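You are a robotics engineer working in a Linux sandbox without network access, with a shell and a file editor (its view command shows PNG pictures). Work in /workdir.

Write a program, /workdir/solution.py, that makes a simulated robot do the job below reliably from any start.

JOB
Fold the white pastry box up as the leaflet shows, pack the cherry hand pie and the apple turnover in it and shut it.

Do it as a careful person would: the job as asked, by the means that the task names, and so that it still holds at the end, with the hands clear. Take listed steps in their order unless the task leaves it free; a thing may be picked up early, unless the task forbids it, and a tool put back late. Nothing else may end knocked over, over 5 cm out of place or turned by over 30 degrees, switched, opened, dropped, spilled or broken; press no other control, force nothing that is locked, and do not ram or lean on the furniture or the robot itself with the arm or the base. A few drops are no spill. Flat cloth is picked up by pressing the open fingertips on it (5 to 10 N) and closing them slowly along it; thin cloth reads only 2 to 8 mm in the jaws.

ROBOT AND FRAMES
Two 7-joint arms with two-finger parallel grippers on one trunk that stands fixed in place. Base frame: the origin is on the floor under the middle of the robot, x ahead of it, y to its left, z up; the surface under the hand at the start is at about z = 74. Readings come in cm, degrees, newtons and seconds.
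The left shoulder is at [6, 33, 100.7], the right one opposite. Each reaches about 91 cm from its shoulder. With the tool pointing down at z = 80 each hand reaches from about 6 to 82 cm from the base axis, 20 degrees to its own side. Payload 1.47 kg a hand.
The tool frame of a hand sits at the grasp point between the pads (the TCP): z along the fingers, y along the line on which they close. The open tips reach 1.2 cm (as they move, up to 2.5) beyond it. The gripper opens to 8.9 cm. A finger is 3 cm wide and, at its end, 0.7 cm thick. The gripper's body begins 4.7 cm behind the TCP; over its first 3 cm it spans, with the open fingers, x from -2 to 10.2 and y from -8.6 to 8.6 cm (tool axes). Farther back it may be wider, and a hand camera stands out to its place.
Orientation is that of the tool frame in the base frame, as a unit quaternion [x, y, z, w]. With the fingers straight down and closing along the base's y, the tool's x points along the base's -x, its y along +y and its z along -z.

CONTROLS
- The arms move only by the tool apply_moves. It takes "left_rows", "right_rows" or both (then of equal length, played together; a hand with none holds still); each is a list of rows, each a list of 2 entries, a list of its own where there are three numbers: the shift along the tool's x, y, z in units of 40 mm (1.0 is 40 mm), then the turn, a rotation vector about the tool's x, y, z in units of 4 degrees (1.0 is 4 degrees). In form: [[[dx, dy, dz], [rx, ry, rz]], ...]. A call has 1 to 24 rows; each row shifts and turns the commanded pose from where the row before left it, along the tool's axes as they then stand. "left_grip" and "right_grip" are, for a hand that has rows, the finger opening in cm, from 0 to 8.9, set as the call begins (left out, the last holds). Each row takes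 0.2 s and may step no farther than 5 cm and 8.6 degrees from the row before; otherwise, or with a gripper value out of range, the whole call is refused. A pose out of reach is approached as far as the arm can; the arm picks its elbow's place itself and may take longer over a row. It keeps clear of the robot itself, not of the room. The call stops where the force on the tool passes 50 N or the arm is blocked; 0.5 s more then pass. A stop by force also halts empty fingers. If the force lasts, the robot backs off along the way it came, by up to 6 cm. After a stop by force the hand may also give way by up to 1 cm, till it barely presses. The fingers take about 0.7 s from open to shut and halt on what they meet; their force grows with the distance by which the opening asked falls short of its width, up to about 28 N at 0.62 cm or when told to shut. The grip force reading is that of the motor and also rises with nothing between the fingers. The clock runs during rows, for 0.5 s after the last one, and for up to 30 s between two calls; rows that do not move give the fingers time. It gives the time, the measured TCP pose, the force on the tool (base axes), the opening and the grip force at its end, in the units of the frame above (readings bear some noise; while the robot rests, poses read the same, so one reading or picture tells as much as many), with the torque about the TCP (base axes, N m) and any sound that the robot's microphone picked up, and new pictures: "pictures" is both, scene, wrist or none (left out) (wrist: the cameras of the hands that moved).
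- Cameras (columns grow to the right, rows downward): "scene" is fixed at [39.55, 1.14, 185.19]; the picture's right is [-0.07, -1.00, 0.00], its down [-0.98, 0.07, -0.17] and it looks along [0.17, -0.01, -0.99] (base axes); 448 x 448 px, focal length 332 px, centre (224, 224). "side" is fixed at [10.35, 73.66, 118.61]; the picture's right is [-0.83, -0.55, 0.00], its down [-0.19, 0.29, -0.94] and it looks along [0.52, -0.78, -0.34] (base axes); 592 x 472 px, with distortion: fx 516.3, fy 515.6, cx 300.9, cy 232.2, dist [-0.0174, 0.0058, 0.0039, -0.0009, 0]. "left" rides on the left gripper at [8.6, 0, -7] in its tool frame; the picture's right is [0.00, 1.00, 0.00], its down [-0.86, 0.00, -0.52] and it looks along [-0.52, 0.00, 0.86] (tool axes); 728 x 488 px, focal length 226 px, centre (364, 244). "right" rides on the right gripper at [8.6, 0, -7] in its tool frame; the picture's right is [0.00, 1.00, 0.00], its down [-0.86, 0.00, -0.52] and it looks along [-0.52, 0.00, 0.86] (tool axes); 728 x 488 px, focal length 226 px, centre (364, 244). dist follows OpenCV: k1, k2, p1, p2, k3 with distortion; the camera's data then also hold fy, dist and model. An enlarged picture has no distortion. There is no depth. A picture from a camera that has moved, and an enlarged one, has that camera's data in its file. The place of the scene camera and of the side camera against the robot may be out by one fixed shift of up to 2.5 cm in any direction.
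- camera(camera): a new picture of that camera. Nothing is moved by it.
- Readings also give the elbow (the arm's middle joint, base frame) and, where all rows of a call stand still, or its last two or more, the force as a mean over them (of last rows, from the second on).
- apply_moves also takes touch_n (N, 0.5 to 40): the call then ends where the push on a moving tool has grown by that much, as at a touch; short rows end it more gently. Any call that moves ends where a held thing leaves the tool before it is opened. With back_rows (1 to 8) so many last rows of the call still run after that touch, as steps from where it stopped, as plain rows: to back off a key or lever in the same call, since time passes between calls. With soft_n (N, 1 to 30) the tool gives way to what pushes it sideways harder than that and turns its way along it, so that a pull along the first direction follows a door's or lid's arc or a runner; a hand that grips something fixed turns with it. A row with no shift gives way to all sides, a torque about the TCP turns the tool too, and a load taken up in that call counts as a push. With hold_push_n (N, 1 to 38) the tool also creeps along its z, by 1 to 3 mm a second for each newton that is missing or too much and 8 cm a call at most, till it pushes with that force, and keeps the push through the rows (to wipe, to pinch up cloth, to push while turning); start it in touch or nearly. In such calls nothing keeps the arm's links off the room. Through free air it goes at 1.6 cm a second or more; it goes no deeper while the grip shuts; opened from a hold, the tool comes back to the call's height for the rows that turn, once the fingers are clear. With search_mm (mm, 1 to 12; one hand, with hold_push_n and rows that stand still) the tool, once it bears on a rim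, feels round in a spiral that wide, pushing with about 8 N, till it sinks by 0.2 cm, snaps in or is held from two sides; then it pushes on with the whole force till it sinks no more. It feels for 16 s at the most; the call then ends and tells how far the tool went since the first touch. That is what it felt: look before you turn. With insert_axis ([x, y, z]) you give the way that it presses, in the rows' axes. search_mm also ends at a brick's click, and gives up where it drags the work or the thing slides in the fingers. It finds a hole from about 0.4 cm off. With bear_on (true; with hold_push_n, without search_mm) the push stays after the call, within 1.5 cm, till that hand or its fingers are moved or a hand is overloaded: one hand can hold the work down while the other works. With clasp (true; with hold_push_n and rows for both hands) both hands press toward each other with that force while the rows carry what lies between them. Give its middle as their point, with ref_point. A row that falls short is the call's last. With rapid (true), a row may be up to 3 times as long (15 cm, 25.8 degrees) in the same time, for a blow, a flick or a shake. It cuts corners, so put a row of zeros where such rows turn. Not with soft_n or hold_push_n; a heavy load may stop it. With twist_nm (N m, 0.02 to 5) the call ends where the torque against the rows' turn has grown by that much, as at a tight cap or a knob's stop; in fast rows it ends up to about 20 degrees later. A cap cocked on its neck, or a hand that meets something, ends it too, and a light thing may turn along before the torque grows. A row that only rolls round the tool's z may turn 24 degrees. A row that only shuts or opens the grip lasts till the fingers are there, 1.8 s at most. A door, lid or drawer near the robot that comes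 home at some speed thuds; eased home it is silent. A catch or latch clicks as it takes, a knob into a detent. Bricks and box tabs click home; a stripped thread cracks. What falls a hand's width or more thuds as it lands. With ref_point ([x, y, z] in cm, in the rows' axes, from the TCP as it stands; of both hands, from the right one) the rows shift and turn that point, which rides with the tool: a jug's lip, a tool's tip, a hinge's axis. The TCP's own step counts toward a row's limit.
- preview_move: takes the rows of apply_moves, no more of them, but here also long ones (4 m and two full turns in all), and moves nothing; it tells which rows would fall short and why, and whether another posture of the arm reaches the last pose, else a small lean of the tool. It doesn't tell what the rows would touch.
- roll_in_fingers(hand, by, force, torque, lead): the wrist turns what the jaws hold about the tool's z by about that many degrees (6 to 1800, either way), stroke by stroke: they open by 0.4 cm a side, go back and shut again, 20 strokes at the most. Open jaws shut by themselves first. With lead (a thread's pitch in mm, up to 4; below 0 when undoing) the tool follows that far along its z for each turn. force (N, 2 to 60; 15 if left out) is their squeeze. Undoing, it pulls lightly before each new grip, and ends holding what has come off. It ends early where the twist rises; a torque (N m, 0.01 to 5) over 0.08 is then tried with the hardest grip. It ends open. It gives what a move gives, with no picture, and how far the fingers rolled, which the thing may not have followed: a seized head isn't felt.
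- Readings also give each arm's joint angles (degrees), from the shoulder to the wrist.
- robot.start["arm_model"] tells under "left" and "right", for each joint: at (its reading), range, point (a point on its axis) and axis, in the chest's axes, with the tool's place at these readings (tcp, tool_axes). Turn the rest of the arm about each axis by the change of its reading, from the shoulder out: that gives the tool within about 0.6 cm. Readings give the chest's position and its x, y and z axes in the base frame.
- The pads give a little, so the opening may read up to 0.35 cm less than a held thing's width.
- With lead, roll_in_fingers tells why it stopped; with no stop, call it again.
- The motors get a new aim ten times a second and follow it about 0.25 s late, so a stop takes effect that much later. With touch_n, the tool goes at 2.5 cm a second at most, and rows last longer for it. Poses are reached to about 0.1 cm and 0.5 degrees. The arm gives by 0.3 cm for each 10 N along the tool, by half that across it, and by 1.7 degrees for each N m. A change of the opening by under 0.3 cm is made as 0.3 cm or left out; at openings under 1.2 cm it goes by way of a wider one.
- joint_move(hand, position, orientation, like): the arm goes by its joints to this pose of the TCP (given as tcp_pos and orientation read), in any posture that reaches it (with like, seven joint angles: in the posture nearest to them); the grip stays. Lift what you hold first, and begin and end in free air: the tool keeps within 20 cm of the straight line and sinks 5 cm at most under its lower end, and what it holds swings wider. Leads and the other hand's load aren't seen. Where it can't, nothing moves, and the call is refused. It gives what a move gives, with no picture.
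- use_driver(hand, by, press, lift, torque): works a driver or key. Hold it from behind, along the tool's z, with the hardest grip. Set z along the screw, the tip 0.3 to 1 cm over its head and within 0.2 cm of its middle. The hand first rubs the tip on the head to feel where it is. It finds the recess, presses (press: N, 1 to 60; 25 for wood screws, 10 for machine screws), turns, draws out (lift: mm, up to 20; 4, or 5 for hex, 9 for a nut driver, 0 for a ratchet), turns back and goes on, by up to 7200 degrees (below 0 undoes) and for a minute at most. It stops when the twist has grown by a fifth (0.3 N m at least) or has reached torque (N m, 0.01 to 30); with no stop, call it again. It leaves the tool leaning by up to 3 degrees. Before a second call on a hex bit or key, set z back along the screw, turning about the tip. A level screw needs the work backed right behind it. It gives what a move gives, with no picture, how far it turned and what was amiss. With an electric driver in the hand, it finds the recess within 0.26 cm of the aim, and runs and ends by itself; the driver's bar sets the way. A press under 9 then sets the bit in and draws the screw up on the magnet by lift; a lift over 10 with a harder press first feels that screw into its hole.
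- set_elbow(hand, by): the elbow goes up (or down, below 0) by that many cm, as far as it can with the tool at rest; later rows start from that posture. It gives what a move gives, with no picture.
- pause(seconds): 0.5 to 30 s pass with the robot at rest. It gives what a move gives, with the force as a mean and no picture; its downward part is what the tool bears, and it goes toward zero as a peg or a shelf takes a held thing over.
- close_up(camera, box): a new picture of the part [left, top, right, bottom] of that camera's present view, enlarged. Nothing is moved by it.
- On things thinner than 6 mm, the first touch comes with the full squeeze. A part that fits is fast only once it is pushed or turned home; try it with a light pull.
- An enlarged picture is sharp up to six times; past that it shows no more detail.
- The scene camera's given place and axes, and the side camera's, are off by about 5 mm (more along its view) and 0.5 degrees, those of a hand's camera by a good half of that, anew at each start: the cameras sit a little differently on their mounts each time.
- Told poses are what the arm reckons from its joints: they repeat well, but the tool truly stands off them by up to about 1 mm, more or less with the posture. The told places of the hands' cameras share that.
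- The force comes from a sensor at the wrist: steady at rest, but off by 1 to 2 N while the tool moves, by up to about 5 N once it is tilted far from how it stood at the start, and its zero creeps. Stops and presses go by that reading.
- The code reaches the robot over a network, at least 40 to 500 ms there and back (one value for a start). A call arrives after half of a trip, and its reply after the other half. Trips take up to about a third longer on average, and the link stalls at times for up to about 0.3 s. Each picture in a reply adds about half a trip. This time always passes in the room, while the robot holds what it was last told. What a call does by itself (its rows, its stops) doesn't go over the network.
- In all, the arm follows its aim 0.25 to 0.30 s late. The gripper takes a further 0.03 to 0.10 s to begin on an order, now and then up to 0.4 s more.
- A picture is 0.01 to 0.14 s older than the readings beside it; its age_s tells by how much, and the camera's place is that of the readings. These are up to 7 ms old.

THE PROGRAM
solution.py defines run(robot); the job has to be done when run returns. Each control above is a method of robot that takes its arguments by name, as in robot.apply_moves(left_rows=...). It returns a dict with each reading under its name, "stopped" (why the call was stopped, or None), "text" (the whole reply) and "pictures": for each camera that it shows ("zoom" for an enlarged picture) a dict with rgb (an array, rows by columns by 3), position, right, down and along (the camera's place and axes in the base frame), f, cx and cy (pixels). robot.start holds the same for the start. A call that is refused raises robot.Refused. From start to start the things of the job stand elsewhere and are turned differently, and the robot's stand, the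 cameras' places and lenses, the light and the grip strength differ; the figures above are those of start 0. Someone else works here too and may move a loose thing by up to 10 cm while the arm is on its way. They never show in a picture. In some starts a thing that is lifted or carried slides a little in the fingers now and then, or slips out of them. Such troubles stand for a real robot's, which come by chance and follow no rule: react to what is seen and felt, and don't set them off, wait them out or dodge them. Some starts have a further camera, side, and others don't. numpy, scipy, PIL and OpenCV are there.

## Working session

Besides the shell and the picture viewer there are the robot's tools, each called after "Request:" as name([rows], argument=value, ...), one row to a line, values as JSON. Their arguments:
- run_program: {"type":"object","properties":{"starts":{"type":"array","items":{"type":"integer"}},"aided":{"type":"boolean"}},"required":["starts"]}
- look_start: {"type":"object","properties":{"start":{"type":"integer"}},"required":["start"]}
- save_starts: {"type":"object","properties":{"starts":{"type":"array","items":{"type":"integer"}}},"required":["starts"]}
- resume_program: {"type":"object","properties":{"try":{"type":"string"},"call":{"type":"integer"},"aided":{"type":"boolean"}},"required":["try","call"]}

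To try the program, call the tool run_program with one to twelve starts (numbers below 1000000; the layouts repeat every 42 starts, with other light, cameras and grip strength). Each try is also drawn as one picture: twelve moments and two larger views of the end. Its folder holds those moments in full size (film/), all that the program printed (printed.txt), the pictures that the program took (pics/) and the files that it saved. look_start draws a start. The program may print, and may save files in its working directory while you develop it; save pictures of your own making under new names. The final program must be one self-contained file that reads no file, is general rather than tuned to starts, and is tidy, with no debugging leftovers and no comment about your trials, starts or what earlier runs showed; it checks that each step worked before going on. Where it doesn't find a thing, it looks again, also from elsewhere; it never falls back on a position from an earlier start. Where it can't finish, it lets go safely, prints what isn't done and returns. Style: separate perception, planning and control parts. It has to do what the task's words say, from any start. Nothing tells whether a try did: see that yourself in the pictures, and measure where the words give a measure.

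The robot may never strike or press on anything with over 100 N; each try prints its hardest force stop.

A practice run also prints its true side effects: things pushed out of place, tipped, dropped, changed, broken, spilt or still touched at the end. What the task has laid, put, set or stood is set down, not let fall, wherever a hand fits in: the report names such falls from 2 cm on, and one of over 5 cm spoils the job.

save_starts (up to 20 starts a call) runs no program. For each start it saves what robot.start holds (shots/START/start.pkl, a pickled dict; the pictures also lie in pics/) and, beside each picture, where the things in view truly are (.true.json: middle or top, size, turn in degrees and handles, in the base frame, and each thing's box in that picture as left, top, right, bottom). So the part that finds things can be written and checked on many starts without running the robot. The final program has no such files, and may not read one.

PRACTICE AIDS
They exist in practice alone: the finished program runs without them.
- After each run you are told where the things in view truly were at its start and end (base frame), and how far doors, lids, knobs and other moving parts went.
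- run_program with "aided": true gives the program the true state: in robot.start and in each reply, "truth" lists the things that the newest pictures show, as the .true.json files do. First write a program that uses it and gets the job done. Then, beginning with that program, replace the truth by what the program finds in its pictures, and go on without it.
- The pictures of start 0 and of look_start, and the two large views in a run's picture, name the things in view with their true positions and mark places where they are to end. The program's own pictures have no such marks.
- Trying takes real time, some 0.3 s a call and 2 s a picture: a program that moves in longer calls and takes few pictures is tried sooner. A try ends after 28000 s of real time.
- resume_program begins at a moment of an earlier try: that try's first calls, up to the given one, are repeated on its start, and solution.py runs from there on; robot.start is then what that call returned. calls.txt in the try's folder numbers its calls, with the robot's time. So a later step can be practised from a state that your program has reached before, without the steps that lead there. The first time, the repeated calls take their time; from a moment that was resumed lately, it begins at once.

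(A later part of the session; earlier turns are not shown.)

```bash
cd /workdir; cat src/e_job.py
```

```text
# ======================================================================
# The job
# ======================================================================


class Job:
    """The steps of the job.  The front hand works at the front wall, the rear hand at the lid."""

    def __init__(self, robot):
        self.body = Body(robot)
        self.eyes = Eyes(self.body)
        self.table = TABLE_HEIGHT
        self.box = self.edge = self.stations = self.front = self.rear = self.holder = None
        self.pastries = {}
        self.steps = [
            ("finding the blank and the pastries", self.survey),
            ("laying the blank at the table's edge", self.lay_blank),
            ("folding the sides up", self.fold_sides),
            ("turning the ears in", self.fold_ears),
            ("raising the front wall", self.raise_front_wall),
            ("locking the inner wall", self.lock_inner_wall),
            ("raising the back wall", self.raise_back_wall),
            ("folding the lid's wings and flap", self.fold_lid),
            ("standing the lid up", self.stand_lid),
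            (f"packing the {PIE}", lambda: self.pack(PIE)),
            (f"packing the {TURNOVER}", lambda: self.pack(TURNOVER)),
            ("shutting the box", self.shut)]

    # ----- means that many steps share -----

    def angle(self, crease):
        return self.box.angles[crease]

    def expect(self, angles):
        self.box.angles.update(angles)

    def other(self, arm):
        return self.rear if arm is self.front else self.front

    def lookout(self, arm):
        """The way to where a hand looks at the box."""
        standing = self.angle("back wall") > 30.0 and self.angle("lid") < 80.0
        height = 33.0 if standing else 25.0
        v = -14.0 if arm is self.front else 20.0
        return arm.route(look_pose(self.box, v, height), self.table + height - 8.0)

    def look(self, *arms):
        """Measure the box from above with some hands, by default with those that do not hold it."""
        arms = arms or [arm for arm in self.body.arms if arm is not self.holder]
        if self.holder in arms:
            self.holder = None
        self.body.move({arm: self.lookout(arm) for arm in arms}, grips=dict.fromkeys(arms, 0.0))
        box = self.eyes.measure(self.box, arms)
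        if box is None and len(arms) < 2:
            return self.look(*self.body.arms)
        if box is None:
            box = self.eyes.search(self.box)
        if box is None:
            raise Trouble("the box is not to be seen")
        self.box = box

    def hold(self, arm):
        """Pin the base to the table with one hand, and measure the box with the other."""
        if self.holder is not arm:
            end = FRONT if arm is self.front else BACK
            self.press(arm, pose_at(self.box.at(0.0, 4.0 * end), aim(leaning(end * self.box.v, 22.0), end * self.box.v)))

    def press(self, arm, pose, force=20.0):
        """Press on the card with one hand, and measure the box with the other."""
        other = self.other(arm)
        if self.holder is other:
            other.move(self.lookout(other))
        self.holder = None
        arm.travel(shifted(pose, 1.1 * UP), self.table + 15.0, grip=0.0)
        arm.bear(force)
        self.holder = arm
        self.look()
        if self.holder is not arm or np.linalg.norm(level(arm.tip - pose[0] - TIP * pose[1][:, 2])) > 2.5:
            raise Trouble("the box moved away under the hand")

    def back_off(self):
        """Part the fingers and lift the hands, the upper one first, each towards its own shoulder."""
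        self.holder = None
        for arm in sorted(self.body.arms, key=lambda arm: -arm.tip[2]):
            position, _ = arm.pose
            homeward = unit(level(arm.shoulder - position)) * np.clip(arm.reach(position) - 40.0, 0.0, 8.0)
            rise = np.clip(self.table + 33.0 - position[2], 0.0, 16.0) * UP
            arm.stay(3, grip=float(np.clip(arm.gap + 1.2, 3.0, 8.9)))
            arm.move([shifted(arm.pose, 0.5 * rise), shifted(arm.pose, rise + homeward)], 2.0)

    def repeat(self, action, done, failure, tries=3):
        """Do something till the box shows that it has worked."""
        for attempt in range(tries):
            if done():
                return
            try:
                action(attempt)
            except Trouble as trouble:
                print(f"Trying again, as {trouble}.")
                self.back_off()
                self.look(*self.body.arms)
        if not done():
            raise Trouble(failure)

    def lies_at(self, station, distance=0.6, angle=2.5):
        offset = self.box.offset(station)
        return offset[0] < distance and offset[1] < angle

    # ----- getting ready -----

    def survey(self):
        """Find the blank, the pastries and the table's edge."""
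        for y in (27.0, 15.0, 40.0):
            self.body.move({arm: arm.route(survey_pose(arm, y), 105.0) for arm in self.body.arms},
                           grips=dict.fromkeys(self.body.arms, 0.0))
            blank, pastries = self.eyes.survey(self.table)
            self.box = self.box or blank
            self.pastries.update(pastries)
            if self.box and len(self.pastries) == 2:
                break
        else:
            raise Trouble("they are not all to be seen")
        self.front, self.rear = self.body.arms[::-self.box.sense]
        self.feel_table()
        self.stations = plan_stations(self.edge, self.table, self.box.sense)
        self.calibrate()

    def feel_table(self):
        """Touch the table's near edge and its top, away from the blank."""
        areas = blank_areas(self.box)
        y = max((-2.0, 2.0, -10.0, 10.0, -18.0, 18.0),
                key=lambda y: min(8.0, clearance([(x, y, 0.0) for x in range(22, 42, 4)], areas)))
        arm, axes = self.body.right if y > 0 else self.body.left, aim(-UP, AHEAD)
        aside = self.other(arm)
        self.body.move({arm: arm.route(pose_at([22.0, y, self.table + 2.0], axes), self.table + 15.0),
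                        aside: aside.route(survey_pose(aside, 35.0), self.table + 15.0)})
        if arm.shift(-3.0 * UP, SLOW, touch_n=3.0) or not arm.shift(28.0 * AHEAD, SLOW, touch_n=3.0):
            raise Trouble("the table's edge is not to be felt")
        arm.shift(-0.6 * AHEAD, SLOW)
        arm.shift(1.2 * AHEAD, 0.1, touch_n=2.0)
        self.edge = arm.tip[0] + BLADE_HALF_WIDTH
        arm.move([shifted(arm.pose, shift) for shift in (-AHEAD, 2.0 * UP - AHEAD, 2.0 * UP + 2.5 * AHEAD)], STEADY)
        if not arm.shift(-2.0 * UP, 0.1, touch_n=2.0):
            raise Trouble("the table's top is not to be felt")
        if abs(arm.tip[2] - self.table) > 0.25:
            self.table = self.box.origin[2] = arm.tip[2]

    def calibrate(self):
        """Look at the flat blank from several sides, to learn how the hands' cameras sit."""
        views = []
        for spin, height in ((70.0, 14.0), (-70.0, 14.0), (0.0, 24.0)):
            paths = {}
            for arm, v in ((self.front, -12.0), (self.rear, 26.0)):
                point = self.box.at(0.0, v, height)
                outward = unit(level(point - arm.shoulder))
                point = point - outward * max(0.0, arm.reach(point) - 64.0)
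                paths[arm] = arm.route((point, aim(-UP, turn(UP, spin) @ outward)), self.table + 14.0)
            self.body.move(paths)
            views += [self.eyes.view(arm) for arm in self.body.arms]
        self.box = self.eyes.calibrate(self.box, views) or self.box

    def clear(self, areas):
        """Move the pastries out of the way of the work."""
        for name in self.pastries:
            for _ in range(3):
                if clearance(self.pastries[name].outline, areas) > 1.5:
                    break
                self.park(name, areas)

    def lay_blank(self):
        """Slide the blank to where its near side hangs over the table's edge."""
        def slide(_):
            self.clear(work_areas(self.box, self.stations))
            self.look(*self.body.arms)
            blank, goal = self.box, self.stations.tray
            spots = drag_spots(blank, goal, self.front, self.rear, self.edge)

            def poses(box, height):
                return {arm: pose_at(box.at(*spot, height), aim(-UP, box.u)) for arm, spot in spots.items()}

            self.body.move({arm: arm.route(pose, self.table + 10.0) for arm, pose in poses(blank, 2.0).items()})
            self.body.move({arm: [pose] for arm, pose in poses(blank, 0.6).items()}, SLOW)
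            self.body.move({arm: [arm.pose] for arm in spots}, settle=3, hold_push_n=15.0)
            way = [poses(blank.towards(goal, share), 0.0) for share in np.linspace(0.2, 1.0, 5)]
            self.body.move({arm: [(level(stop[arm][0]) + arm.pose[0][2] * UP, stop[arm][1]) for stop in way]
                            for arm in spots}, 1.0, hold_push_n=15.0)
            self.box = blank.towards(goal)
            self.look(*self.body.arms)

        self.repeat(slide, lambda: self.lies_at(self.stations.tray, 1.3, 3.0), "the blank does not slide", 4)

    # ----- the tray -----

    def fold_sides(self):
        def crease_far_side(attempt):
            """Lift the rest of the blank against the far side, which then stands off the table."""
            box = self.box
            self.press(self.front, pose_at(box.at(13.0, -4.0), aim(-UP, -box.v)), 15.0)
            box, top = self.box, 55.0 + 10.0 * attempt
            self.rear.travel(shifted(blank_lift_pose(box, 0.0), -1.7 * box.u), self.table + 10.0)
            self.rear.move([blank_lift_pose(box, angle) for angle in sweep(0.0, top, 2.0)], 1.0, settle=2)
            self.rear.move([blank_lift_pose(box, angle) for angle in sweep(top, 0.0, 3.5)], 1.5)
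            self.rear.shift(-2.0 * box.u)
            self.expect({SIDE[FAR]: 19.0})
            self.look(*self.body.arms)

        def fold(side, attempt):
            arm = self.front if side == FAR else self.rear
            self.hold(self.other(arm))
            box, start = self.box, min(self.angle(SIDE[side]), 70.0)
            arm.travel(shifted(side_pose(box, side, start), 1.5 * side * box.u), self.table + 10.0)
            arm.move([side_pose(box, side, angle) for angle in sweep(start, 172.0, 6.0)], 1.0, settle=8 + 15 * attempt)
            arm.move([side_pose(box, side, angle) for angle in sweep(172.0, 76.0, 10.0)], 1.5)
            self.expect({SIDE[side]: 88.0, EAR[side, FRONT]: -34.0, EAR[side, BACK]: -34.0})
            self.look()

        self.repeat(crease_far_side, lambda: self.angle(SIDE[FAR]) > 12.0, "the far side stays flat")
        for side in (FAR, NEAR):
            self.repeat(lambda attempt: fold(side, attempt), lambda: self.angle(SIDE[side]) > 78.0,
                        f"the {SIDE[side]} does not stay up")

    def fold_ear(self, side, end, top, rest, dwell):
        """Sweep an ear in past its place; it springs back to about `rest`."""
        arm = self.front if end == FRONT else self.rear
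        self.hold(self.other(arm))
        box, start = self.box, self.angle(EAR[side, end]) - 30.0
        arm.travel(ear_pose(box, side, end, start), self.table + 10.0)
        arm.move([ear_pose(box, side, end, angle) for angle in sweep(start, top, 10.0)], STEADY, settle=dwell)
        arm.move([ear_pose(box, side, end, angle) for angle in sweep(top, rest - 12.0, 12.0)], 1.5)
        self.expect({EAR[side, end]: rest})
        self.look()

    def fold_ears(self):
        for end in (BACK, FRONT):
            for side in (NEAR, FAR):
                self.repeat(lambda attempt: self.fold_ear(side, end, 152.0, 79.0, 2 + 10 * attempt),
                            lambda: self.angle(EAR[side, end]) > 65.0, f"the {EAR[side, end]} does not stay in")

    def raise_front_wall(self):
        def crease(attempt):
            """Tip the tray up against the front wall, which then stands off the table."""
            self.press(self.front, pose_at(self.box.at(0.0, -13.0), aim(leaning(-self.box.v, 15.0), self.box.u)), 15.0)
            box, top = self.box, 42.0 + 8.0 * attempt
            grip, upward = side_grip(box)

            def tipped(first, last):
                return [swung(grip, box.at(0.0, -HALF_V, CARD / 2), np.cross(box.v, UP), angle)
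                        for angle in sweep(first, last, 4.0)]

            self.rear.move(self.rear.route(shifted(grip, 5.0 * upward), self.table + 12.0), grip=4.0)
            self.rear.move(grip, 1.5)
            self.rear.stay(grip=0.0)
            self.rear.move(tipped(0.0, top), STEADY, settle=3)
            self.rear.move(tipped(top, 12.0), 1.5)
            self.holder = None
            self.front.shift(box.along(0.0, -4.0, 9.0))
            self.rear.move(tipped(12.0, 0.0), 1.5)
            self.rear.stay(grip=3.0)
            self.rear.shift(7.0 * upward)
            self.expect({"front wall": 14.0})
            self.look()

        def lift(attempt):
            self.hold(self.rear)
            box, start = self.box, self.angle("front wall")
            self.front.travel(shifted(front_wall_pose(box, start), -2.0 * box.v), self.table + 14.0)
            self.front.move([front_wall_pose(box, angle) for angle in sweep(start, 90.0, 5.0)], STEADY,
                            settle=2 + 10 * attempt)
            self.front.shift(box.along(0.0, -9.0, 2.0), 2.0)
            self.expect({"front wall": 44.0})
            self.look()

        self.repeat(crease, lambda: self.angle("front wall") > 8.0, "the front wall stays flat")
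        self.repeat(lift, lambda: self.angle("front wall") > 33.0, "the front wall does not stay up")

    def lock_inner_wall(self):
        def bend(attempt):
            """Pinch the inner wall and turn it against the front wall."""
            self.hold(self.rear)
            box, arm = self.box, self.front
            front, start = self.angle("front wall") + 3.0, self.angle("rim") + self.angle("inner wall")

            def turning(first, last, count):
                return [inner_wall_grip(box, *angles) for angles in np.linspace(first, last, count)]

            arm.move(arm.route(inner_wall_grip(box, front, start, 11.0), self.table + 16.0), grip=4.5)
            arm.move(inner_wall_grip(box, front, start), 1.5)
            arm.stay(grip=0.0)
            arm.move(turning((front, start), (25.0, 95.0), 14), 1.0, settle=10 + 10 * attempt)
            arm.move(turning((25.0, 95.0), (40.0, 45.0), 6), 1.0)
            arm.stay(grip=4.0)
            arm.move(inner_wall_grip(box, 40.0, 45.0, 10.0), 2.0)
            self.expect({"front wall": 44.0, "rim": 0.0, "inner wall": 40.0})
            self.look()

        def square(side):
            """Push a side upright, so that its ear does not stand in the inner wall's way."""
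            self.front.travel(upright_pose(self.box, side, 2.5), self.table + 14.0)
            self.front.move(upright_pose(self.box, side, -0.25), SLOW, settle=8)
            self.front.move(upright_pose(self.box, side, 1.5), STEADY)

        def roll(_):
< truncated lines 303-327 >
...       arm.shift(8.0 * UP)
            if self.body.clicks > clicks:
                self.expect({"front wall": 90.0, "rim": 90.0, "inner wall": 90.0, SIDE[NEAR]: 90.0, SIDE[FAR]: 90.0,
                             EAR[NEAR, FRONT]: 90.0, EAR[FAR, FRONT]: 90.0})
            else:
                self.expect({"front wall": 52.0, "rim": 28.0, "inner wall": 76.0})
            self.look()

        self.repeat(bend, lambda: self.angle("rim") + self.angle("inner wall") > 28.0, "the inner wall stays straight")
        self.repeat(roll, lambda: self.angle("front wall") > 82.0, "the tabs do not click home")

    # ----- the lid -----

    def carry(self, station):
        """Slide the box to a station by its front wall."""
        def slide(_):
            if self.holder:
                self.look(*self.body.arms)
            box, arm = self.box, self.front
            self.rear.move(self.rear.route(look_pose(max(box, station, key=lambda place: place.origin @ box.v),
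                                                     24.0, 33.0), self.table + 33.0))
            arm.move(arm.route(shifted(tray_grip(box), 5.0 * UP), self.table + 12.0), grip=4.0)
            arm.move(tray_grip(box), 2.0)
            arm.stay(grip=0.0)
            arm.move(tray_grip(station), 1.5)
            arm.stay(grip=3.0)
            arm.shift(6.0 * UP)
            self.box = box.towards(station)
            self.look()

        self.repeat(slide, lambda: self.lies_at(station), "the box does not slide")

    def raise_back_wall(self):
        def lift(attempt):
            self.hold(self.front)
            box, arm, start = self.box, self.rear, max(0.0, self.angle("back wall") - 4.0)
            arm.travel(shifted(lid_lift_pose(box, start), box.along(-1.0, 2.8)), self.table + 8.0 + 0.4 * start)
            arm.move([lid_lift_pose(box, slope) for slope in sweep(start, 92.0, 3.5)], STEADY, settle=15 + 20 * attempt)
            arm.move([lid_lift_pose(box, slope) for slope in sweep(92.0, 35.0, 6.0)], 1.5)
            arm.shift(box.along(-3.0, 5.0))
            self.expect({"back wall": 27.0})
            self.look()

        for side in (NEAR, FAR):
            self.repeat(lambda attempt: self.fold_ear(side, BACK, 168.0, 94.0, 10 + 15 * attempt),
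                        lambda: self.angle(EAR[side, BACK]) > 88.0, f"the {EAR[side, BACK]} does not stay in")
        self.carry(self.stations.lid)
        self.repeat(lift, lambda: self.angle("back wall") > 17.0, "the back wall falls flat again")

    def turn_panel(self, crease, grip, top, rest):
        """Pinch a panel of the raised lid and turn it about its crease; it springs back to about `rest`."""
        self.hold(self.front)
        box, arm, start = self.box, self.rear, self.angle(crease)
        first = grip(box, start)
        arm.move(arm.route(shifted(first, -7.0 * first[1][:, 2]), self.table + 18.0), grip=5.0)
        arm.move(first, 1.5)
        arm.stay(grip=0.0)
        arm.move([grip(box, angle) for angle in sweep(start, top, 7.0)], 1.0, settle=5)
        arm.move([grip(box, angle) for angle in sweep(top, rest, 8.0)], 1.0)
        arm.stay(2, grip=3.5)
        arm.shift(-6.0 * arm.pose[1][:, 2], 2.0)
        self.expect({crease: rest})
        self.look()

    def fold_lid(self):
        def limp_wings():
            return [side for side in (NEAR, FAR) if self.angle(WING[side]) < 88.0]

        def fold_wings(attempt):
            """Lay the lid flat on the table with one hand and sweep its wings over with the other."""
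            box, arm, slope = self.box, self.rear, lid_slope(self.box)
            arm.move(arm.route(look_pose(box, 30.0, 18.0), self.table + 18.0))
            self.holder = None
            self.front.move(self.front.route(lid_press_pose(box, slope + 15.0), self.table + 16.0))
            self.front.move([lid_press_pose(box, angle) for angle in sweep(slope + 15.0, 3.0, 6.0)], SLOW)
            self.front.bear(15.0)
            for side in limp_wings():
                start = max(0.0, self.angle(WING[side]) - 10.0)
                arm.travel(shifted(wing_pose(box, side, start), 2.0 * side * box.u), self.table + 12.0)
                arm.move([wing_pose(box, side, angle) for angle in sweep(start, 172.0, 6.0)], 1.0, settle=8 + 20 * attempt)
                arm.move([wing_pose(box, side, angle) for angle in sweep(172.0, 70.0, 10.0)], 1.5)
                self.expect({WING[side]: 95.0})
            arm.shift(box.along(0.0, 2.0, 15.0))
            self.front.move([lid_press_pose(box, angle) for angle in sweep(8.0, 40.0, 8.0)], STEADY)
            self.expect({"back wall": 0.8 * self.angle("back wall")})
            self.look()

        self.repeat(lambda attempt: self.turn_panel(WING[FAR], wing_grip, 85.0, 44.0),
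                    lambda: self.angle(WING[FAR]) > 28.0, "the far wing stays flat")
        self.repeat(lambda attempt: self.turn_panel("flap", flap_grip, 110.0 + 10.0 * attempt, 60.0),
                    lambda: self.angle("flap") > 48.0, "the flap does not stay up")
        self.repeat(fold_wings, lambda: not limp_wings(), "the wings do not stay up")

    def swing_lid(self, lid):
        """Push the lid over the tray, with the front hand keeping the tray from sliding."""
        box, arm = self.box, self.rear
        back, start = self.angle("back wall"), self.angle("lid")
        stop = backstop_pose(box, FRONT)
        self.front.travel(shifted(stop, -1.5 * box.v), self.table + 14.0)
        self.front.move(stop, SLOW)
        if back + start < 45.0:
            slope = lid_slope(box)
            arm.travel(shifted(lid_end_pose(box, slope - 2.0), 5.0 * box.v), self.table + 22.0)
            path = [lid_end_pose(box, angle) for angle in sweep(slope - 2.0, 45.0, 4.0)]
            path += [lid_face_pose(box, angle, 3.0, 14.6, 40.0) for angle in sweep(50.0, 90.0, 4.0)]
            start = 3.0
        else:
            arm.travel(shifted(lid_face_pose(box, back, start, 12.0, 40.0), 3.0 * box.v), self.table + 30.0)
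            path = [lid_face_pose(box, angle, start, 12.0, 40.0) for angle in sweep(back, 90.0, 4.0)]
        path += [lid_face_pose(box, 90.0, angle, 12.0, np.interp(angle, [0.0, 60.0], [40.0, 20.0]))
                 for angle in sweep(start, lid, 3.0)]
        arm.move(path, 1.2, settle=2)

    def stand_lid(self):
        def crease(attempt):
            self.swing_lid(70.0)
            box = self.box
            self.rear.stay(5 + 15 * attempt)
            way = np.linspace((90.0, 70.0, 20.0), (40.0, 30.0, 40.0), 10)
            self.rear.move([lid_face_pose(box, back, lid, 12.0, tilt) for back, lid, tilt in way], 1.5)
            self.rear.shift(4.0 * box.v)
            self.front.shift(-1.5 * box.v)
            self.expect({"back wall": 48.0, "lid": 40.0})
            self.look()

        self.carry(self.stations.packing)
        self.repeat(crease, lambda: self.angle("back wall") + self.angle("lid") > 60.0, "the lid does not stay up")

    # ----- the pastries -----

    def hand_for(self, pastry):
        return min(self.body.arms, key=lambda arm: arm.reach(pastry.centre))

    def spot(self, name, arm):
        """Look for a pastry from where a hand is, and then from elsewhere."""
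        pastry = self.eyes.pastry(name, arm, self.pastries[name].centre)
        for y in (27.0, 15.0, 40.0):
            if pastry:
                break
            self.body.move({hand: hand.route(survey_pose(hand, y), 108.0) for hand in self.body.arms})
            pastry = self.eyes.pastries(self.table).get(name)
        if not pastry:
            raise Trouble(f"the {name} is not to be seen")
        self.pastries[name] = pastry
        return pastry

    def height_over(self, point):
        """The height at which a hand may go to a point."""
        by_lid = self.angle("back wall") > 30.0 and np.linalg.norm(level(point - self.box.at(0.0, 5.0))) < 22.0
        return self.table + (33.0 if by_lid else 12.0)

    def pick(self, name, twist):
        """Take a pastry up gently, drawing it into reach first.  Returns the hand that holds it."""
        for _ in range(8):
            pastry = self.pastries[name]
            arm = self.hand_for(pastry)
            if arm.reach(pastry.centre) > UPRIGHT_REACH:
                arm.move(arm.route(peer_pose(arm, pastry.centre), self.table + 12.0), grip=3.0)
                if np.linalg.norm(self.spot(name, arm).centre - pastry.centre) < 3.0:
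                    self.rake(arm, name)
                continue
            above = shifted(pastry_grip(arm, pastry, twist(arm)), 10.0 * UP)
            arm.move(arm.route(above, self.height_over(pastry.centre)), grip=7.2)
            if np.linalg.norm(self.spot(name, arm).centre - pastry.centre) > 2.5:
                continue
            grip = pastry_grip(arm, self.pastries[name], arm.twist(*arm.pose))
            arm.move(arm.glide(arm.pose, shifted(grip, 3.0 * UP)), 2.5)
            if not arm.move(grip, SLOW, touch_n=2.5) and self.close_gently(arm):
                return arm
            arm.stay(grip=7.2)
            arm.shift(10.0 * UP)
        raise Trouble(f"the {name} cannot be taken up")

    def rake(self, arm, name):
        pastry = self.pastries[name]
        start, end = rake_path(arm, pastry)
        arm.move(arm.route(shifted(start, 2.5 * UP), self.table + 6.0))
        if not arm.move(start, SLOW, touch_n=2.5):
            arm.move(end, 1.0)
            self.pastries[name] = pastry._replace(centre=pastry.centre + 0.85 * (end[0] - start[0]))
            arm.shift(1.5 * unit(start[0] - end[0]) + 0.5 * UP, 2.0)
        arm.shift(4.0 * UP)

    @staticmethod
    def close_gently(arm):
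        """Close the jaws in small steps till they just bear.  Returns whether they hold something."""
        for gap in np.arange(5.8, 3.5, -0.3):
            arm.stay(2, grip=float(gap))
            if arm.squeeze > 1.5:
                return True
            if arm.squeeze > 0.6:
                # The jaws make no smaller step, so a finer one goes by way of a wider opening.
                arm.stay(2, grip=float(gap + 0.3))
                arm.stay(2, grip=float(gap - 0.15))
                if arm.squeeze > 1.2:
                    return True
        return False

    def set_down(self, arm, name, points, low, direction, floor):
        """Carry the held pastry along some points and lay it down.  Only the first `low` points lie low."""
        position, axes = arm.pose
        turned = arm.glide((position, axes), (level(points[low - 1]) + position[2] * UP, aim(-UP, direction)))
        stops = [level(point) + position[2] * UP for point in points]
        path = [(position + 1.2 * UP, axes)]
        length = np.cumsum([0.0] + [np.linalg.norm(b - a) for a, b in zip(stops[:low - 1], stops[1:low])])
        for share, (_, attitude) in zip(np.arange(1, len(turned) + 1) / len(turned), turned):
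            place = [np.interp(share * length[-1], length, column) for column in np.transpose(stops[:low])]
            path.append((place + (1.2 if low > 1 else 7.0) * UP, attitude))
        if low < len(points):
            path += [(stop + 7.0 * UP, turned[-1][1]) for stop in stops[low - 1:]]
        try:
            arm.move(path, 2.0, loaded=True)
            arm.move((stops[-1] + floor * UP, turned[-1][1]), 1.0, loaded=True)
        except Trouble as trouble:
            print(f"The {name} was not carried all the way, as {trouble}.")
            if arm.squeeze > 0.8:
                arm.move((level(arm.pose[0]) + (position[2] + CARD) * UP, arm.pose[1]), SLOW, touch_n=2.5)
        arm.stay(2, grip=arm.gap + 1.0)
        self.pastries[name] = Pastry(name, level(arm.pose[0]) + self.table * UP, arm.pose[1][:, 0])
        arm.shift(11.0 * UP, 2.5)
        self.spot(name, arm)

    def park(self, name, areas):
        arm = self.pick(name, lambda hand: 0.0)
        spot = parking_spot(arm, self.pastries[name], areas + blank_areas(self.box), self.edge)
        direction = pastry_grip(arm, spot, arm.twist(*arm.pose))[1][:, 0]
        self.set_down(arm, name, [arm.pose[0], spot.centre], 2, direction, 0.05)

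    def packed(self, name):
        return np.abs(self.box.local(self.pastries[name].outline)[:, :2]).max() < 8.0

    def pack(self, name):
        def put_in(_):
            box = self.box
            taken = [box.local(self.pastries[other].centre)[0] for other in self.pastries
                     if other != name and self.packed(other)]
            from_behind = box.local(self.pastries[name].centre)[1] > 0.0
            slot = box.at(SLOT_U * (-np.sign(taken[0]) if taken else 1 if from_behind else -1), SLOT_V)
            self.body.move({hand: hand.route(survey_pose(hand, 38.0), self.table + 33.0) for hand in self.body.arms})
            arm = self.pick(name, lambda hand: hand.twist(slot, aim(-UP, -box.v)))
            self.set_down(arm, name, *way_into(box, arm.pose[0], slot), -box.v, CARD + 0.05)

        self.repeat(put_in, lambda: self.packed(name), f"the {name} is not in the box", 4)

    # ----- shutting -----

    def is_shut(self):
        return self.angle("back wall") > 80.0 and self.angle("lid") > 85.0

    def shut(self):
        def tuck(_):
            self.look(*self.body.arms)
            self.carry(self.stations.packing)
            box = self.box
            self.swing_lid(66.0)
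            self.front.shift(box.along(0.0, -4.0, 10.0))
            self.front.move(tuck_pose(box, 62.0, 40.0))
            self.front.move([tuck_pose(box, 66.0, flap) for flap in sweep(50.0, 72.0, 4.0)], SLOW)
            stop = backstop_pose(box, BACK)
            self.rear.move([shifted(self.rear.pose, box.along(0.0, 4.0, 4.0)), shifted(stop, box.along(0.0, 2.0, 8.0)),
                            shifted(stop, 2.0 * box.v)])
            self.rear.move(stop, 0.5)
            way = ((66.0, 90.0), (68.0, 104.0), (76.0, 104.0), (81.0, 100.0), (81.0, 88.0))
            self.front.move([tuck_pose(box, lid, flap) for lid, flap in way], 0.3, settle=1)
            self.front.shift(box.along(0.0, -2.0, 0.2), 0.5)
            self.rear.shift(box.along(0.0, 6.0, 8.0))
            self.front.shift(box.along(0.0, -3.0, 9.0))
            self.front.move([pose_at(box.at(0.0, -6.0, height), aim(-UP, -box.v)) for height in (14.0, 10.0)])
            self.front.move(pose_at(box.at(0.0, -6.0, 5.3), aim(-UP, -box.v)), 0.3, touch_n=8.0)
            self.expect({"back wall": 88.0, "lid": 92.0, "flap": 87.0})
            self.look()

        self.repeat(tuck, self.is_shut, "the lid does not stay shut")

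    def let_go(self):
        try:
            self.back_off()
        except Trouble as trouble:
            print(f"The hands are not clear, as {trouble}.")


def run(robot):
    job = Job(robot)
    for index, (_, step) in enumerate(job.steps):
        try:
            step()
        except Trouble as trouble:
            job.let_go()
            print(f"Stopped, as {trouble}. Not done: {'; '.join(name for name, _ in job.steps[index:])}.")
            return
    print("The box is folded, packed and shut.")
```

```bash
cd /workdir; cat dev/dbg.py dev/aided.py dev/mk.sh dev/res.py dev/util.py; cat dev/dry.py
```

```text
# ---------------- development aids ----------------
import pickle, time, builtins
def print(*a):
    t=' '.join(str(x) for x in a)
    with open('log.txt','a') as f: f.write(t+'\n')
    if not t.startswith(('[','==','   ')) and 'click' not in t: builtins.print(f'@{NCALL[0]}',t[:200])
np.set_printoptions(precision=1, suppress=True, linewidth=200)
SHORT={'near side':'NS','far side':'FS','near front ear':'NFE','far front ear':'FFE','near back ear':'NBE','far back ear':'FBE','front wall':'FW','rim':'WT','inner wall':'IW','back wall':'BW','lid':'LID','flap':'FL','near wing':'NW','far wing':'FWG'}
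TRACE=[0]; QQ=[0]; TRUTH={}; FRESH=set(); NCALL=[0]; RECORD=[]; NPIC=[0]; JOB=[None]; STATES={}
def _note(rep):
    if rep.get('truth'): FRESH.clear()
    for t in rep.get('truth',[]) or []:
        k=t['name'].replace('white pastry box ',''); TRUTH[k]=t; FRESH.add(k)
_call=Body.call
def _dcall(self,control,**a):
    NCALL[0]+=1
    if TRACE[0]>1 and control=='apply_moves': a['pictures']='scene'
    rep=_call(self,control,**a); _note(rep)
    if TRACE[0]>1 and control=='apply_moves': NPIC[0]+=len(rep['pictures'])
    if TRACE[0] and control=='apply_moves' and JOB[0].box:
        b=JOB[0].box; t=''
        for arm in self.arms:
            if arm.name+'_rows' in a: t+=f" {'F' if arm is JOB[0].front else 'R'} tip {b.local(arm.tip)} f {arm.force@b.axes} gap {arm.gap:.2f}/{arm.squeeze:.1f} n={len(a[arm.name+'_rows'])}"+(f" q {np.round(arm.reading('joint angles')).astype(int)}" if QQ[0] else '')
        if TRACE[0]>1: tb=true_box(); t+=' | '+show(tb,LAST[1]); LAST[1]=tb
        print(f"   {NCALL[0]}{t} {(rep['stopped'] or '')[:60]}")
    if control=='camera':
        NPIC[0]+=1; rep['pictures'][a['camera']]['n']=NPIC[0]
    for line in rep.get('text','').split('\n'):
        if any(w in line for w in ('thud','heard','out of reach')): print('  !!',NCALL[0],line[:150].replace('approached as far as the arm can',''))
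    return rep
Body.call=_dcall
def truth_name(crease,sense):
    n={'rim':'wall top','flap':'lid flap'}.get(crease,crease).replace('wing','lid wing')
    return n.replace('near','left' if sense>0 else 'right').replace('far','right' if sense>0 else 'left')
def true_box(prior=None,fresh=None):
    t=TRUTH['white pastry box']; b=Box([*t['centre'][:2],74.0],t['yaw']+90,prior and prior.angles)
    for c in CREASES:
        k=truth_name(c,b.sense)
        if k in (fresh if fresh is not None else TRUTH) and 'now' in TRUTH[k]: b.angles[c]=TRUTH[k]['now']
    return b
def show(b,ref=None):
    return f"({b.origin[0]:.1f},{b.origin[1]:.1f},{b.heading:.0f}) "+' '.join(f"{SHORT[c]}={b.angles[c]:.0f}" for c in CREASES if abs(b.angles[c]-(ref.angles[c] if ref else 0))>2.5)
def true_pastry(name):
    t=TRUTH[name]; return Pastry(name,np.array([*t['centre'][:2],74.0]),compass(t['yaw']))
def record(kind,pics,**more):
    RECORD.append(dict(kind=kind,call=NCALL[0],pics=[p['n'] for p in pics],truth={k:dict(v) for k,v in TRUTH.items()},readings={k:v for k,v in JOB[0].body.readings.items() if k not in('pictures','truth','text','arm_model')},**more))
    pickle.dump(RECORD,open('record.pkl','wb'))
def plain(b): return (b.origin.tolist(),b.heading,dict(b.angles))
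LAST=[None,None]
class TrueEyes:
    def __init__(self,body): self.body=body
    def shots(self,cams):
        fresh=set(); pics=[]
        for c in cams: pics.append(self.body.picture(c)); fresh|=FRESH
        return pics,fresh
    def view(self,arm):
        p,_=self.shots([arm.name]); record('view',p); return p[0]
    def survey(self,table):
        p,f=self.shots(['left','right','scene']); record('survey',p)
        return true_box(),{n:true_pastry(n) for n in (PIE,TURNOVER) if n in TRUTH}
    def pastries(self,table): return self.survey(table)[1]
    def calibrate(self,box,views): return true_box()
    def measure(self,box,arms):
        p,f=self.shots([a.name for a in arms]); b=true_box(box,f); record('measure',p,expected=plain(box),fresh=f)
        print(f"[{NCALL[0]}] {self.body.readings['clock']:.0f}s {show(b,LAST[0])}"); LAST[0]=b; return b
    def search(self,box): return None
    def pastry(self,name,arm,near):
        p,f=self.shots([arm.name]); record('pastry',p,name=name); return true_pastry(name) if name in f else None
def dev_run(robot,first=0,last=99,state=None,eyes=None):
    global Eyes
    if eyes: Eyes=eyes
    _note(robot.start); job=JOB[0]=Job(robot)
    if state:
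        job.box=Box(*state['box']); job.edge=state['edge']; job.front,job.rear=job.body.arms[::-job.box.sense]
        job.stations=plan_stations(job.edge,job.table,job.box.sense); job.holder=state['holder'] and getattr(job.body,state['holder'])
        job.pastries={n:Pastry(n,*map(np.array,p)) for n,p in state['pastries'].items()}; NCALL[0]=state['call']
        if state.get('mounts'): job.eyes.mounts={k:np.array(v) for k,v in state['mounts'].items()}
    for i,(name,step) in list(enumerate(job.steps+[('end',None)]))[first:last+2]:
        if job.box:
            STATES[i]=dict(call=NCALL[0],box=plain(job.box),edge=job.edge,holder=job.holder and job.holder.name,pastries={n:(p.centre.tolist(),p.direction.tolist()) for n,p in job.pastries.items()},mounts={k:v.tolist() for k,v in getattr(job.eyes,'mounts',{}).items()})
            pickle.dump(STATES,open('states.pkl','wb'))
        if i>last or step is None: break
        print(f"== {i} {name} @{NCALL[0]}"+(f" edge {job.edge:.1f} table {job.table:.2f}" if i==1 else ''))
        try: step()
        except Trouble as t:
            job.let_go(); print('STOPPED',t); return
    print('DONE')
def run(robot): dev_run(robot,eyes=TrueEyes)
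#!/bin/bash
cd /workdir; cat src/*.py dev/dbg.py "$@" > solution.py; python3 -m py_compile solution.py
#!/usr/bin/env python3
"""dev/res.py TRY STEP [LAST] [eyes]: build a solution.py that resumes at a step"""
import os,sys,pickle,subprocess
t,step=sys.argv[1],int(sys.argv[2]); last=int(sys.argv[3]) if len(sys.argv)>3 else 99
eyes=sys.argv[4] if len(sys.argv)>4 else 'TrueEyes'
st=pickle.load(open(f'/workdir/runs/{t}/states.pkl','rb'))[step]
def clean(x):
    if isinstance(x,dict): return {k:clean(v) for k,v in x.items()}
    if isinstance(x,(list,tuple)): return [clean(v) for v in x]
    if hasattr(x,'item'): return x.item()
    return x
open('/workdir/dev/_res.py','w').write(f"QQ[0]={int(os.environ.get('QQ',0))}; TRACE[0]={int(os.environ.get('TRACE',0))}\ndef run(robot): dev_run(robot,{step},{last},{clean(st)!r},{eyes})\n")
subprocess.run(['/workdir/dev/mk.sh','dev/_res.py']); print('resume',t,'call',st['call'])
import json, pickle, numpy as np, cv2
from PIL import Image
def loadpic(base):
    c=json.load(open(base+'.json')); c['rgb']=np.array(Image.open(base+'.png').convert('RGB')); return c
def proj(c,P):
    P=np.asarray(P,float)-np.array(c['position'])
    z=P@np.array(c['along']); x=P@np.array(c['right'])/z; y=P@np.array(c['down'])/z
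    if 'dist' in c and c['dist'] is not None:
        k1,k2,p1,p2,k3=c['dist'][:5]; r2=x*x+y*y; g=1+k1*r2+k2*r2*r2+k3*r2**3
        x,y=x*g+2*p1*x*y+p2*(r2+2*x*x), y*g+p1*(r2+2*y*y)+2*p2*x*y
    return np.stack([c['cx']+c['f']*x, c['cy']+c.get('fy',c['f'])*y],-1)
def rect(c,centre,yaw,xr,yr,res,z):
    xs=np.arange(xr[0],xr[1],res); ys=np.arange(yr[1],yr[0],-res)
    X,Y=np.meshgrid(xs,ys); a=np.radians(yaw)
    P=np.stack([centre[0]+X*np.cos(a)-Y*np.sin(a),centre[1]+X*np.sin(a)+Y*np.cos(a),np.full_like(X,z)],-1)
    uv=(proj(c,P)-0.5).astype(np.float32)
    return cv2.remap(c['rgb'],uv[...,0],uv[...,1],cv2.INTER_CUBIC)
"""Dry run: a fake robot that follows rows exactly and checks every pose against the arm model."""
import sys, glob, pickle, re
src=''.join(open(f).read() for f in sorted(glob.glob('/workdir/src/*.py')))
exec(src)
old=open('/workdir/old/src_v0/b_control.py').read(); exec(old[old.index('class Kinematics'):old.index('class Arm')])
np.set_printoptions(precision=0, suppress=True, linewidth=200)
st=pickle.load(open('/workdir/shots/4/start.pkl','rb'))
KIN={h:Kinematics(st['arm_model'][h],np.array(st['chest position'])) for h in ('left','right')}
class Fake:
    class Refused(Exception): pass
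    def __init__(s,edge):
        s.edge=edge; s.t=0; s.calls=0; s.step=''; s.bad={}; s.pics=0; s.force=0
        s.pose={h:(np.array([42,20.0*k,104]),aim(-UP,-AHEAD)) for h,k in (('left',1),('right',-1))}; s.gap={'left':8.9,'right':8.9}; s.q={h:KIN[h].solve(s.pose[h]) for h in KIN}
        s.start=s.read()
    def read(s,stopped=None,text=''):
        r={'stopped':stopped,'text':text,'clock':s.t}
        for h in KIN:
            r.update({h+'_tcp_pos':s.pose[h][0],h+'_orientation':Rotation.from_matrix(s.pose[h][1]).as_quat(),h+'_ft_force':[0,0,0],h+'_finger_gap':s.gap[h],h+'_grasp_force':2.0 if 3.5<s.gap[h]<4.7 else 0,h+'_joint angles':s.q[h]})
        return r
    def flag(s,h,what): s.bad.setdefault((s.step,h,what),[]).append(np.round(np.r_[s.pose[h][0],s.q[h][3],s.q[h][6]]))
    def balls(s,h):
        p,R=s.pose[h]; g=s.gap[h]/2
        L=[((0,k*g,1),1.6) for k in (-1,1)]+[((0,k*(g+0.8),-2.5),2.0) for k in (-1,1)]+[((0,k*(1.8+g*0.6),-6.7),2.8) for k in (-1,1)]+[((4,0,-7.5),3.0),((8,0,-7.5),2.8),((0,0,-11),4.0),((0,0,-16),4.0),((0,0,-21),4.5)]
        B=[(p+R@np.array(c),r) for c,r in L]
        P=KIN[h].forward(s.q[h])[2]; el,wr=P[3],P[4]
        B+=[(wr+(el-wr)*k,5.0) for k in np.linspace(0,1,7)]
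        return np.array([b[0] for b in B]),np.array([b[1] for b in B])
    def clear(s):
        (a,ra),(b,rb)=s.balls('left'),s.balls('right')
        d=(np.linalg.norm(a[:,None]-b[None],axis=2)-ra[:,None]-rb[None]).min()
        if d<2.0 and JOB.box and JOB.front: s.bad.setdefault((s.step,'both','close'),[]).append(np.round(np.r_[JOB.box.local(JOB.front.tip),d,s.calls,JOB.box.local(JOB.rear.tip)]))
    def apply_moves(s,**a):
        s.calls+=1; n=0; stop=None
        for h in KIN:
            if h+'_grip' in a: s.gap[h]=a[h+'_grip']
            n=max(n,len(a.get(h+'_rows',[]))); assert n<=24
        for i in range(n):
            if stop: break
            if i%2==0 and i: s.clear()
            for h in KIN:
                rows=a.get(h+'_rows',[])
                if not rows: continue
                d,r=rows[i]
                p,R=s.pose[h]; assert np.linalg.norm(d)*4<=5 and np.linalg.norm(r)*4<=8.6
                s.pose[h]=(p+R@np.array(d)*4,R@Rotation.from_rotvec(np.radians(r)*4).as_matrix())
                tip=s.pose[h][0]+TIP*s.pose[h][1][:,2]
                if 'touch_n' in a and s.step.startswith('finding') and tip[2]<74 and tip[0]+1.5>s.edge:
                    stop='as much as was asked'; s.pose[h]=(s.pose[h][0]+(AHEAD*(s.edge-tip[0]-1.5) if abs(d[0])>0.01 else 0),s.pose[h][1]); break
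                if (np.any(d) or np.any(r)) and (i%2 or i==len(rows)-1):
                    q=KIN[h].solve(s.pose[h])
                    if q is None: s.flag(h,'no IK')
                    else:
                        s.q[h]=q
                        if q[3]>170: s.flag(h,'elbow folded')
                        if q[3]<32: s.flag(h,'stretched')
                        if abs(q[6])>160 or abs(q[4])>160: s.flag(h,'wrist')
                    cam=s.pose[h][0]+s.pose[h][1]@[10.2,0,-5.5]
                    if cam[2]<75.2 and cam[0]>s.edge-1: s.flag(h,'camera low')
                    if tip[2]<73.95 and tip[0]>s.edge-1.4: s.flag(h,'tip under table')
        s.clear()
        s.t+=0.2*n+0.8
        return s.read(stop,'heard: click, click' if s.step.startswith('locking') and n==3 and a.get('left_rows',a.get('right_rows'))[0][0][2]>0.01 else '')
class Eyes:
    def __init__(s,body): s.body=body
    def view(s,arm): s.body.robot.pics+=1
    def survey(s,t): return Box(*SC['box']),dict(SC['pastries'])
    def calibrate(s,b,v): return b
    def measure(s,b,arms): s.body.robot.pics+=len(arms); return Box(b.origin,b.heading,b.angles)
    def pastry(s,name,arm,near): s.body.robot.pics+=1; return JOB.pastries[name]
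import json
EDGES=[37,41,40,39,36.5,37,32,32,32,42,30,35,32,32,38,37,41,35,27,33]
for sn in sys.argv[1:]:
    T={}
    for f in glob.glob(f'/workdir/shots/{sn}/pics/*.true.json'):
        for t in json.load(open(f))['things']: T[t['name']]=t
    b=T['white pastry box']; SC=dict(box=([*b['centre'][:2],74],b['yaw']+90),pastries={n:Pastry(n,np.array([*T[n]['centre'][:2],74.0]),compass(T[n]['yaw'])) for n in (PIE,TURNOVER)})
    rb=Fake(EDGES[int(sn)]); JOB=Job(rb); times=[]; p0=dict(SC['pastries'])
    for name,step in JOB.steps:
        rb.step=name; t0=rb.t
        try: step()
        except Trouble as t: print('TROUBLE',name,t); break
        times.append(round(rb.t-t0))
        if name.startswith('laying'): parked={n[:5]:(p0[n].centre[:2],p.centre[:2],round(clearance(p.outline,work_areas(JOB.box,JOB.stations)),1)) for n,p in JOB.pastries.items() if np.linalg.norm(p.centre-p0[n].centre)>1}
    print(f"start {sn} e={rb.edge} t={rb.t:.0f} calls {rb.calls} pics {rb.pics} {times} parked {parked}")
    for k,v in rb.bad.items(): print('    ',k[0][:22],*k[1:],len(v),v[0],v[-1],'col4 range',min(x[3] for x in v),max(x[3] for x in v))
```

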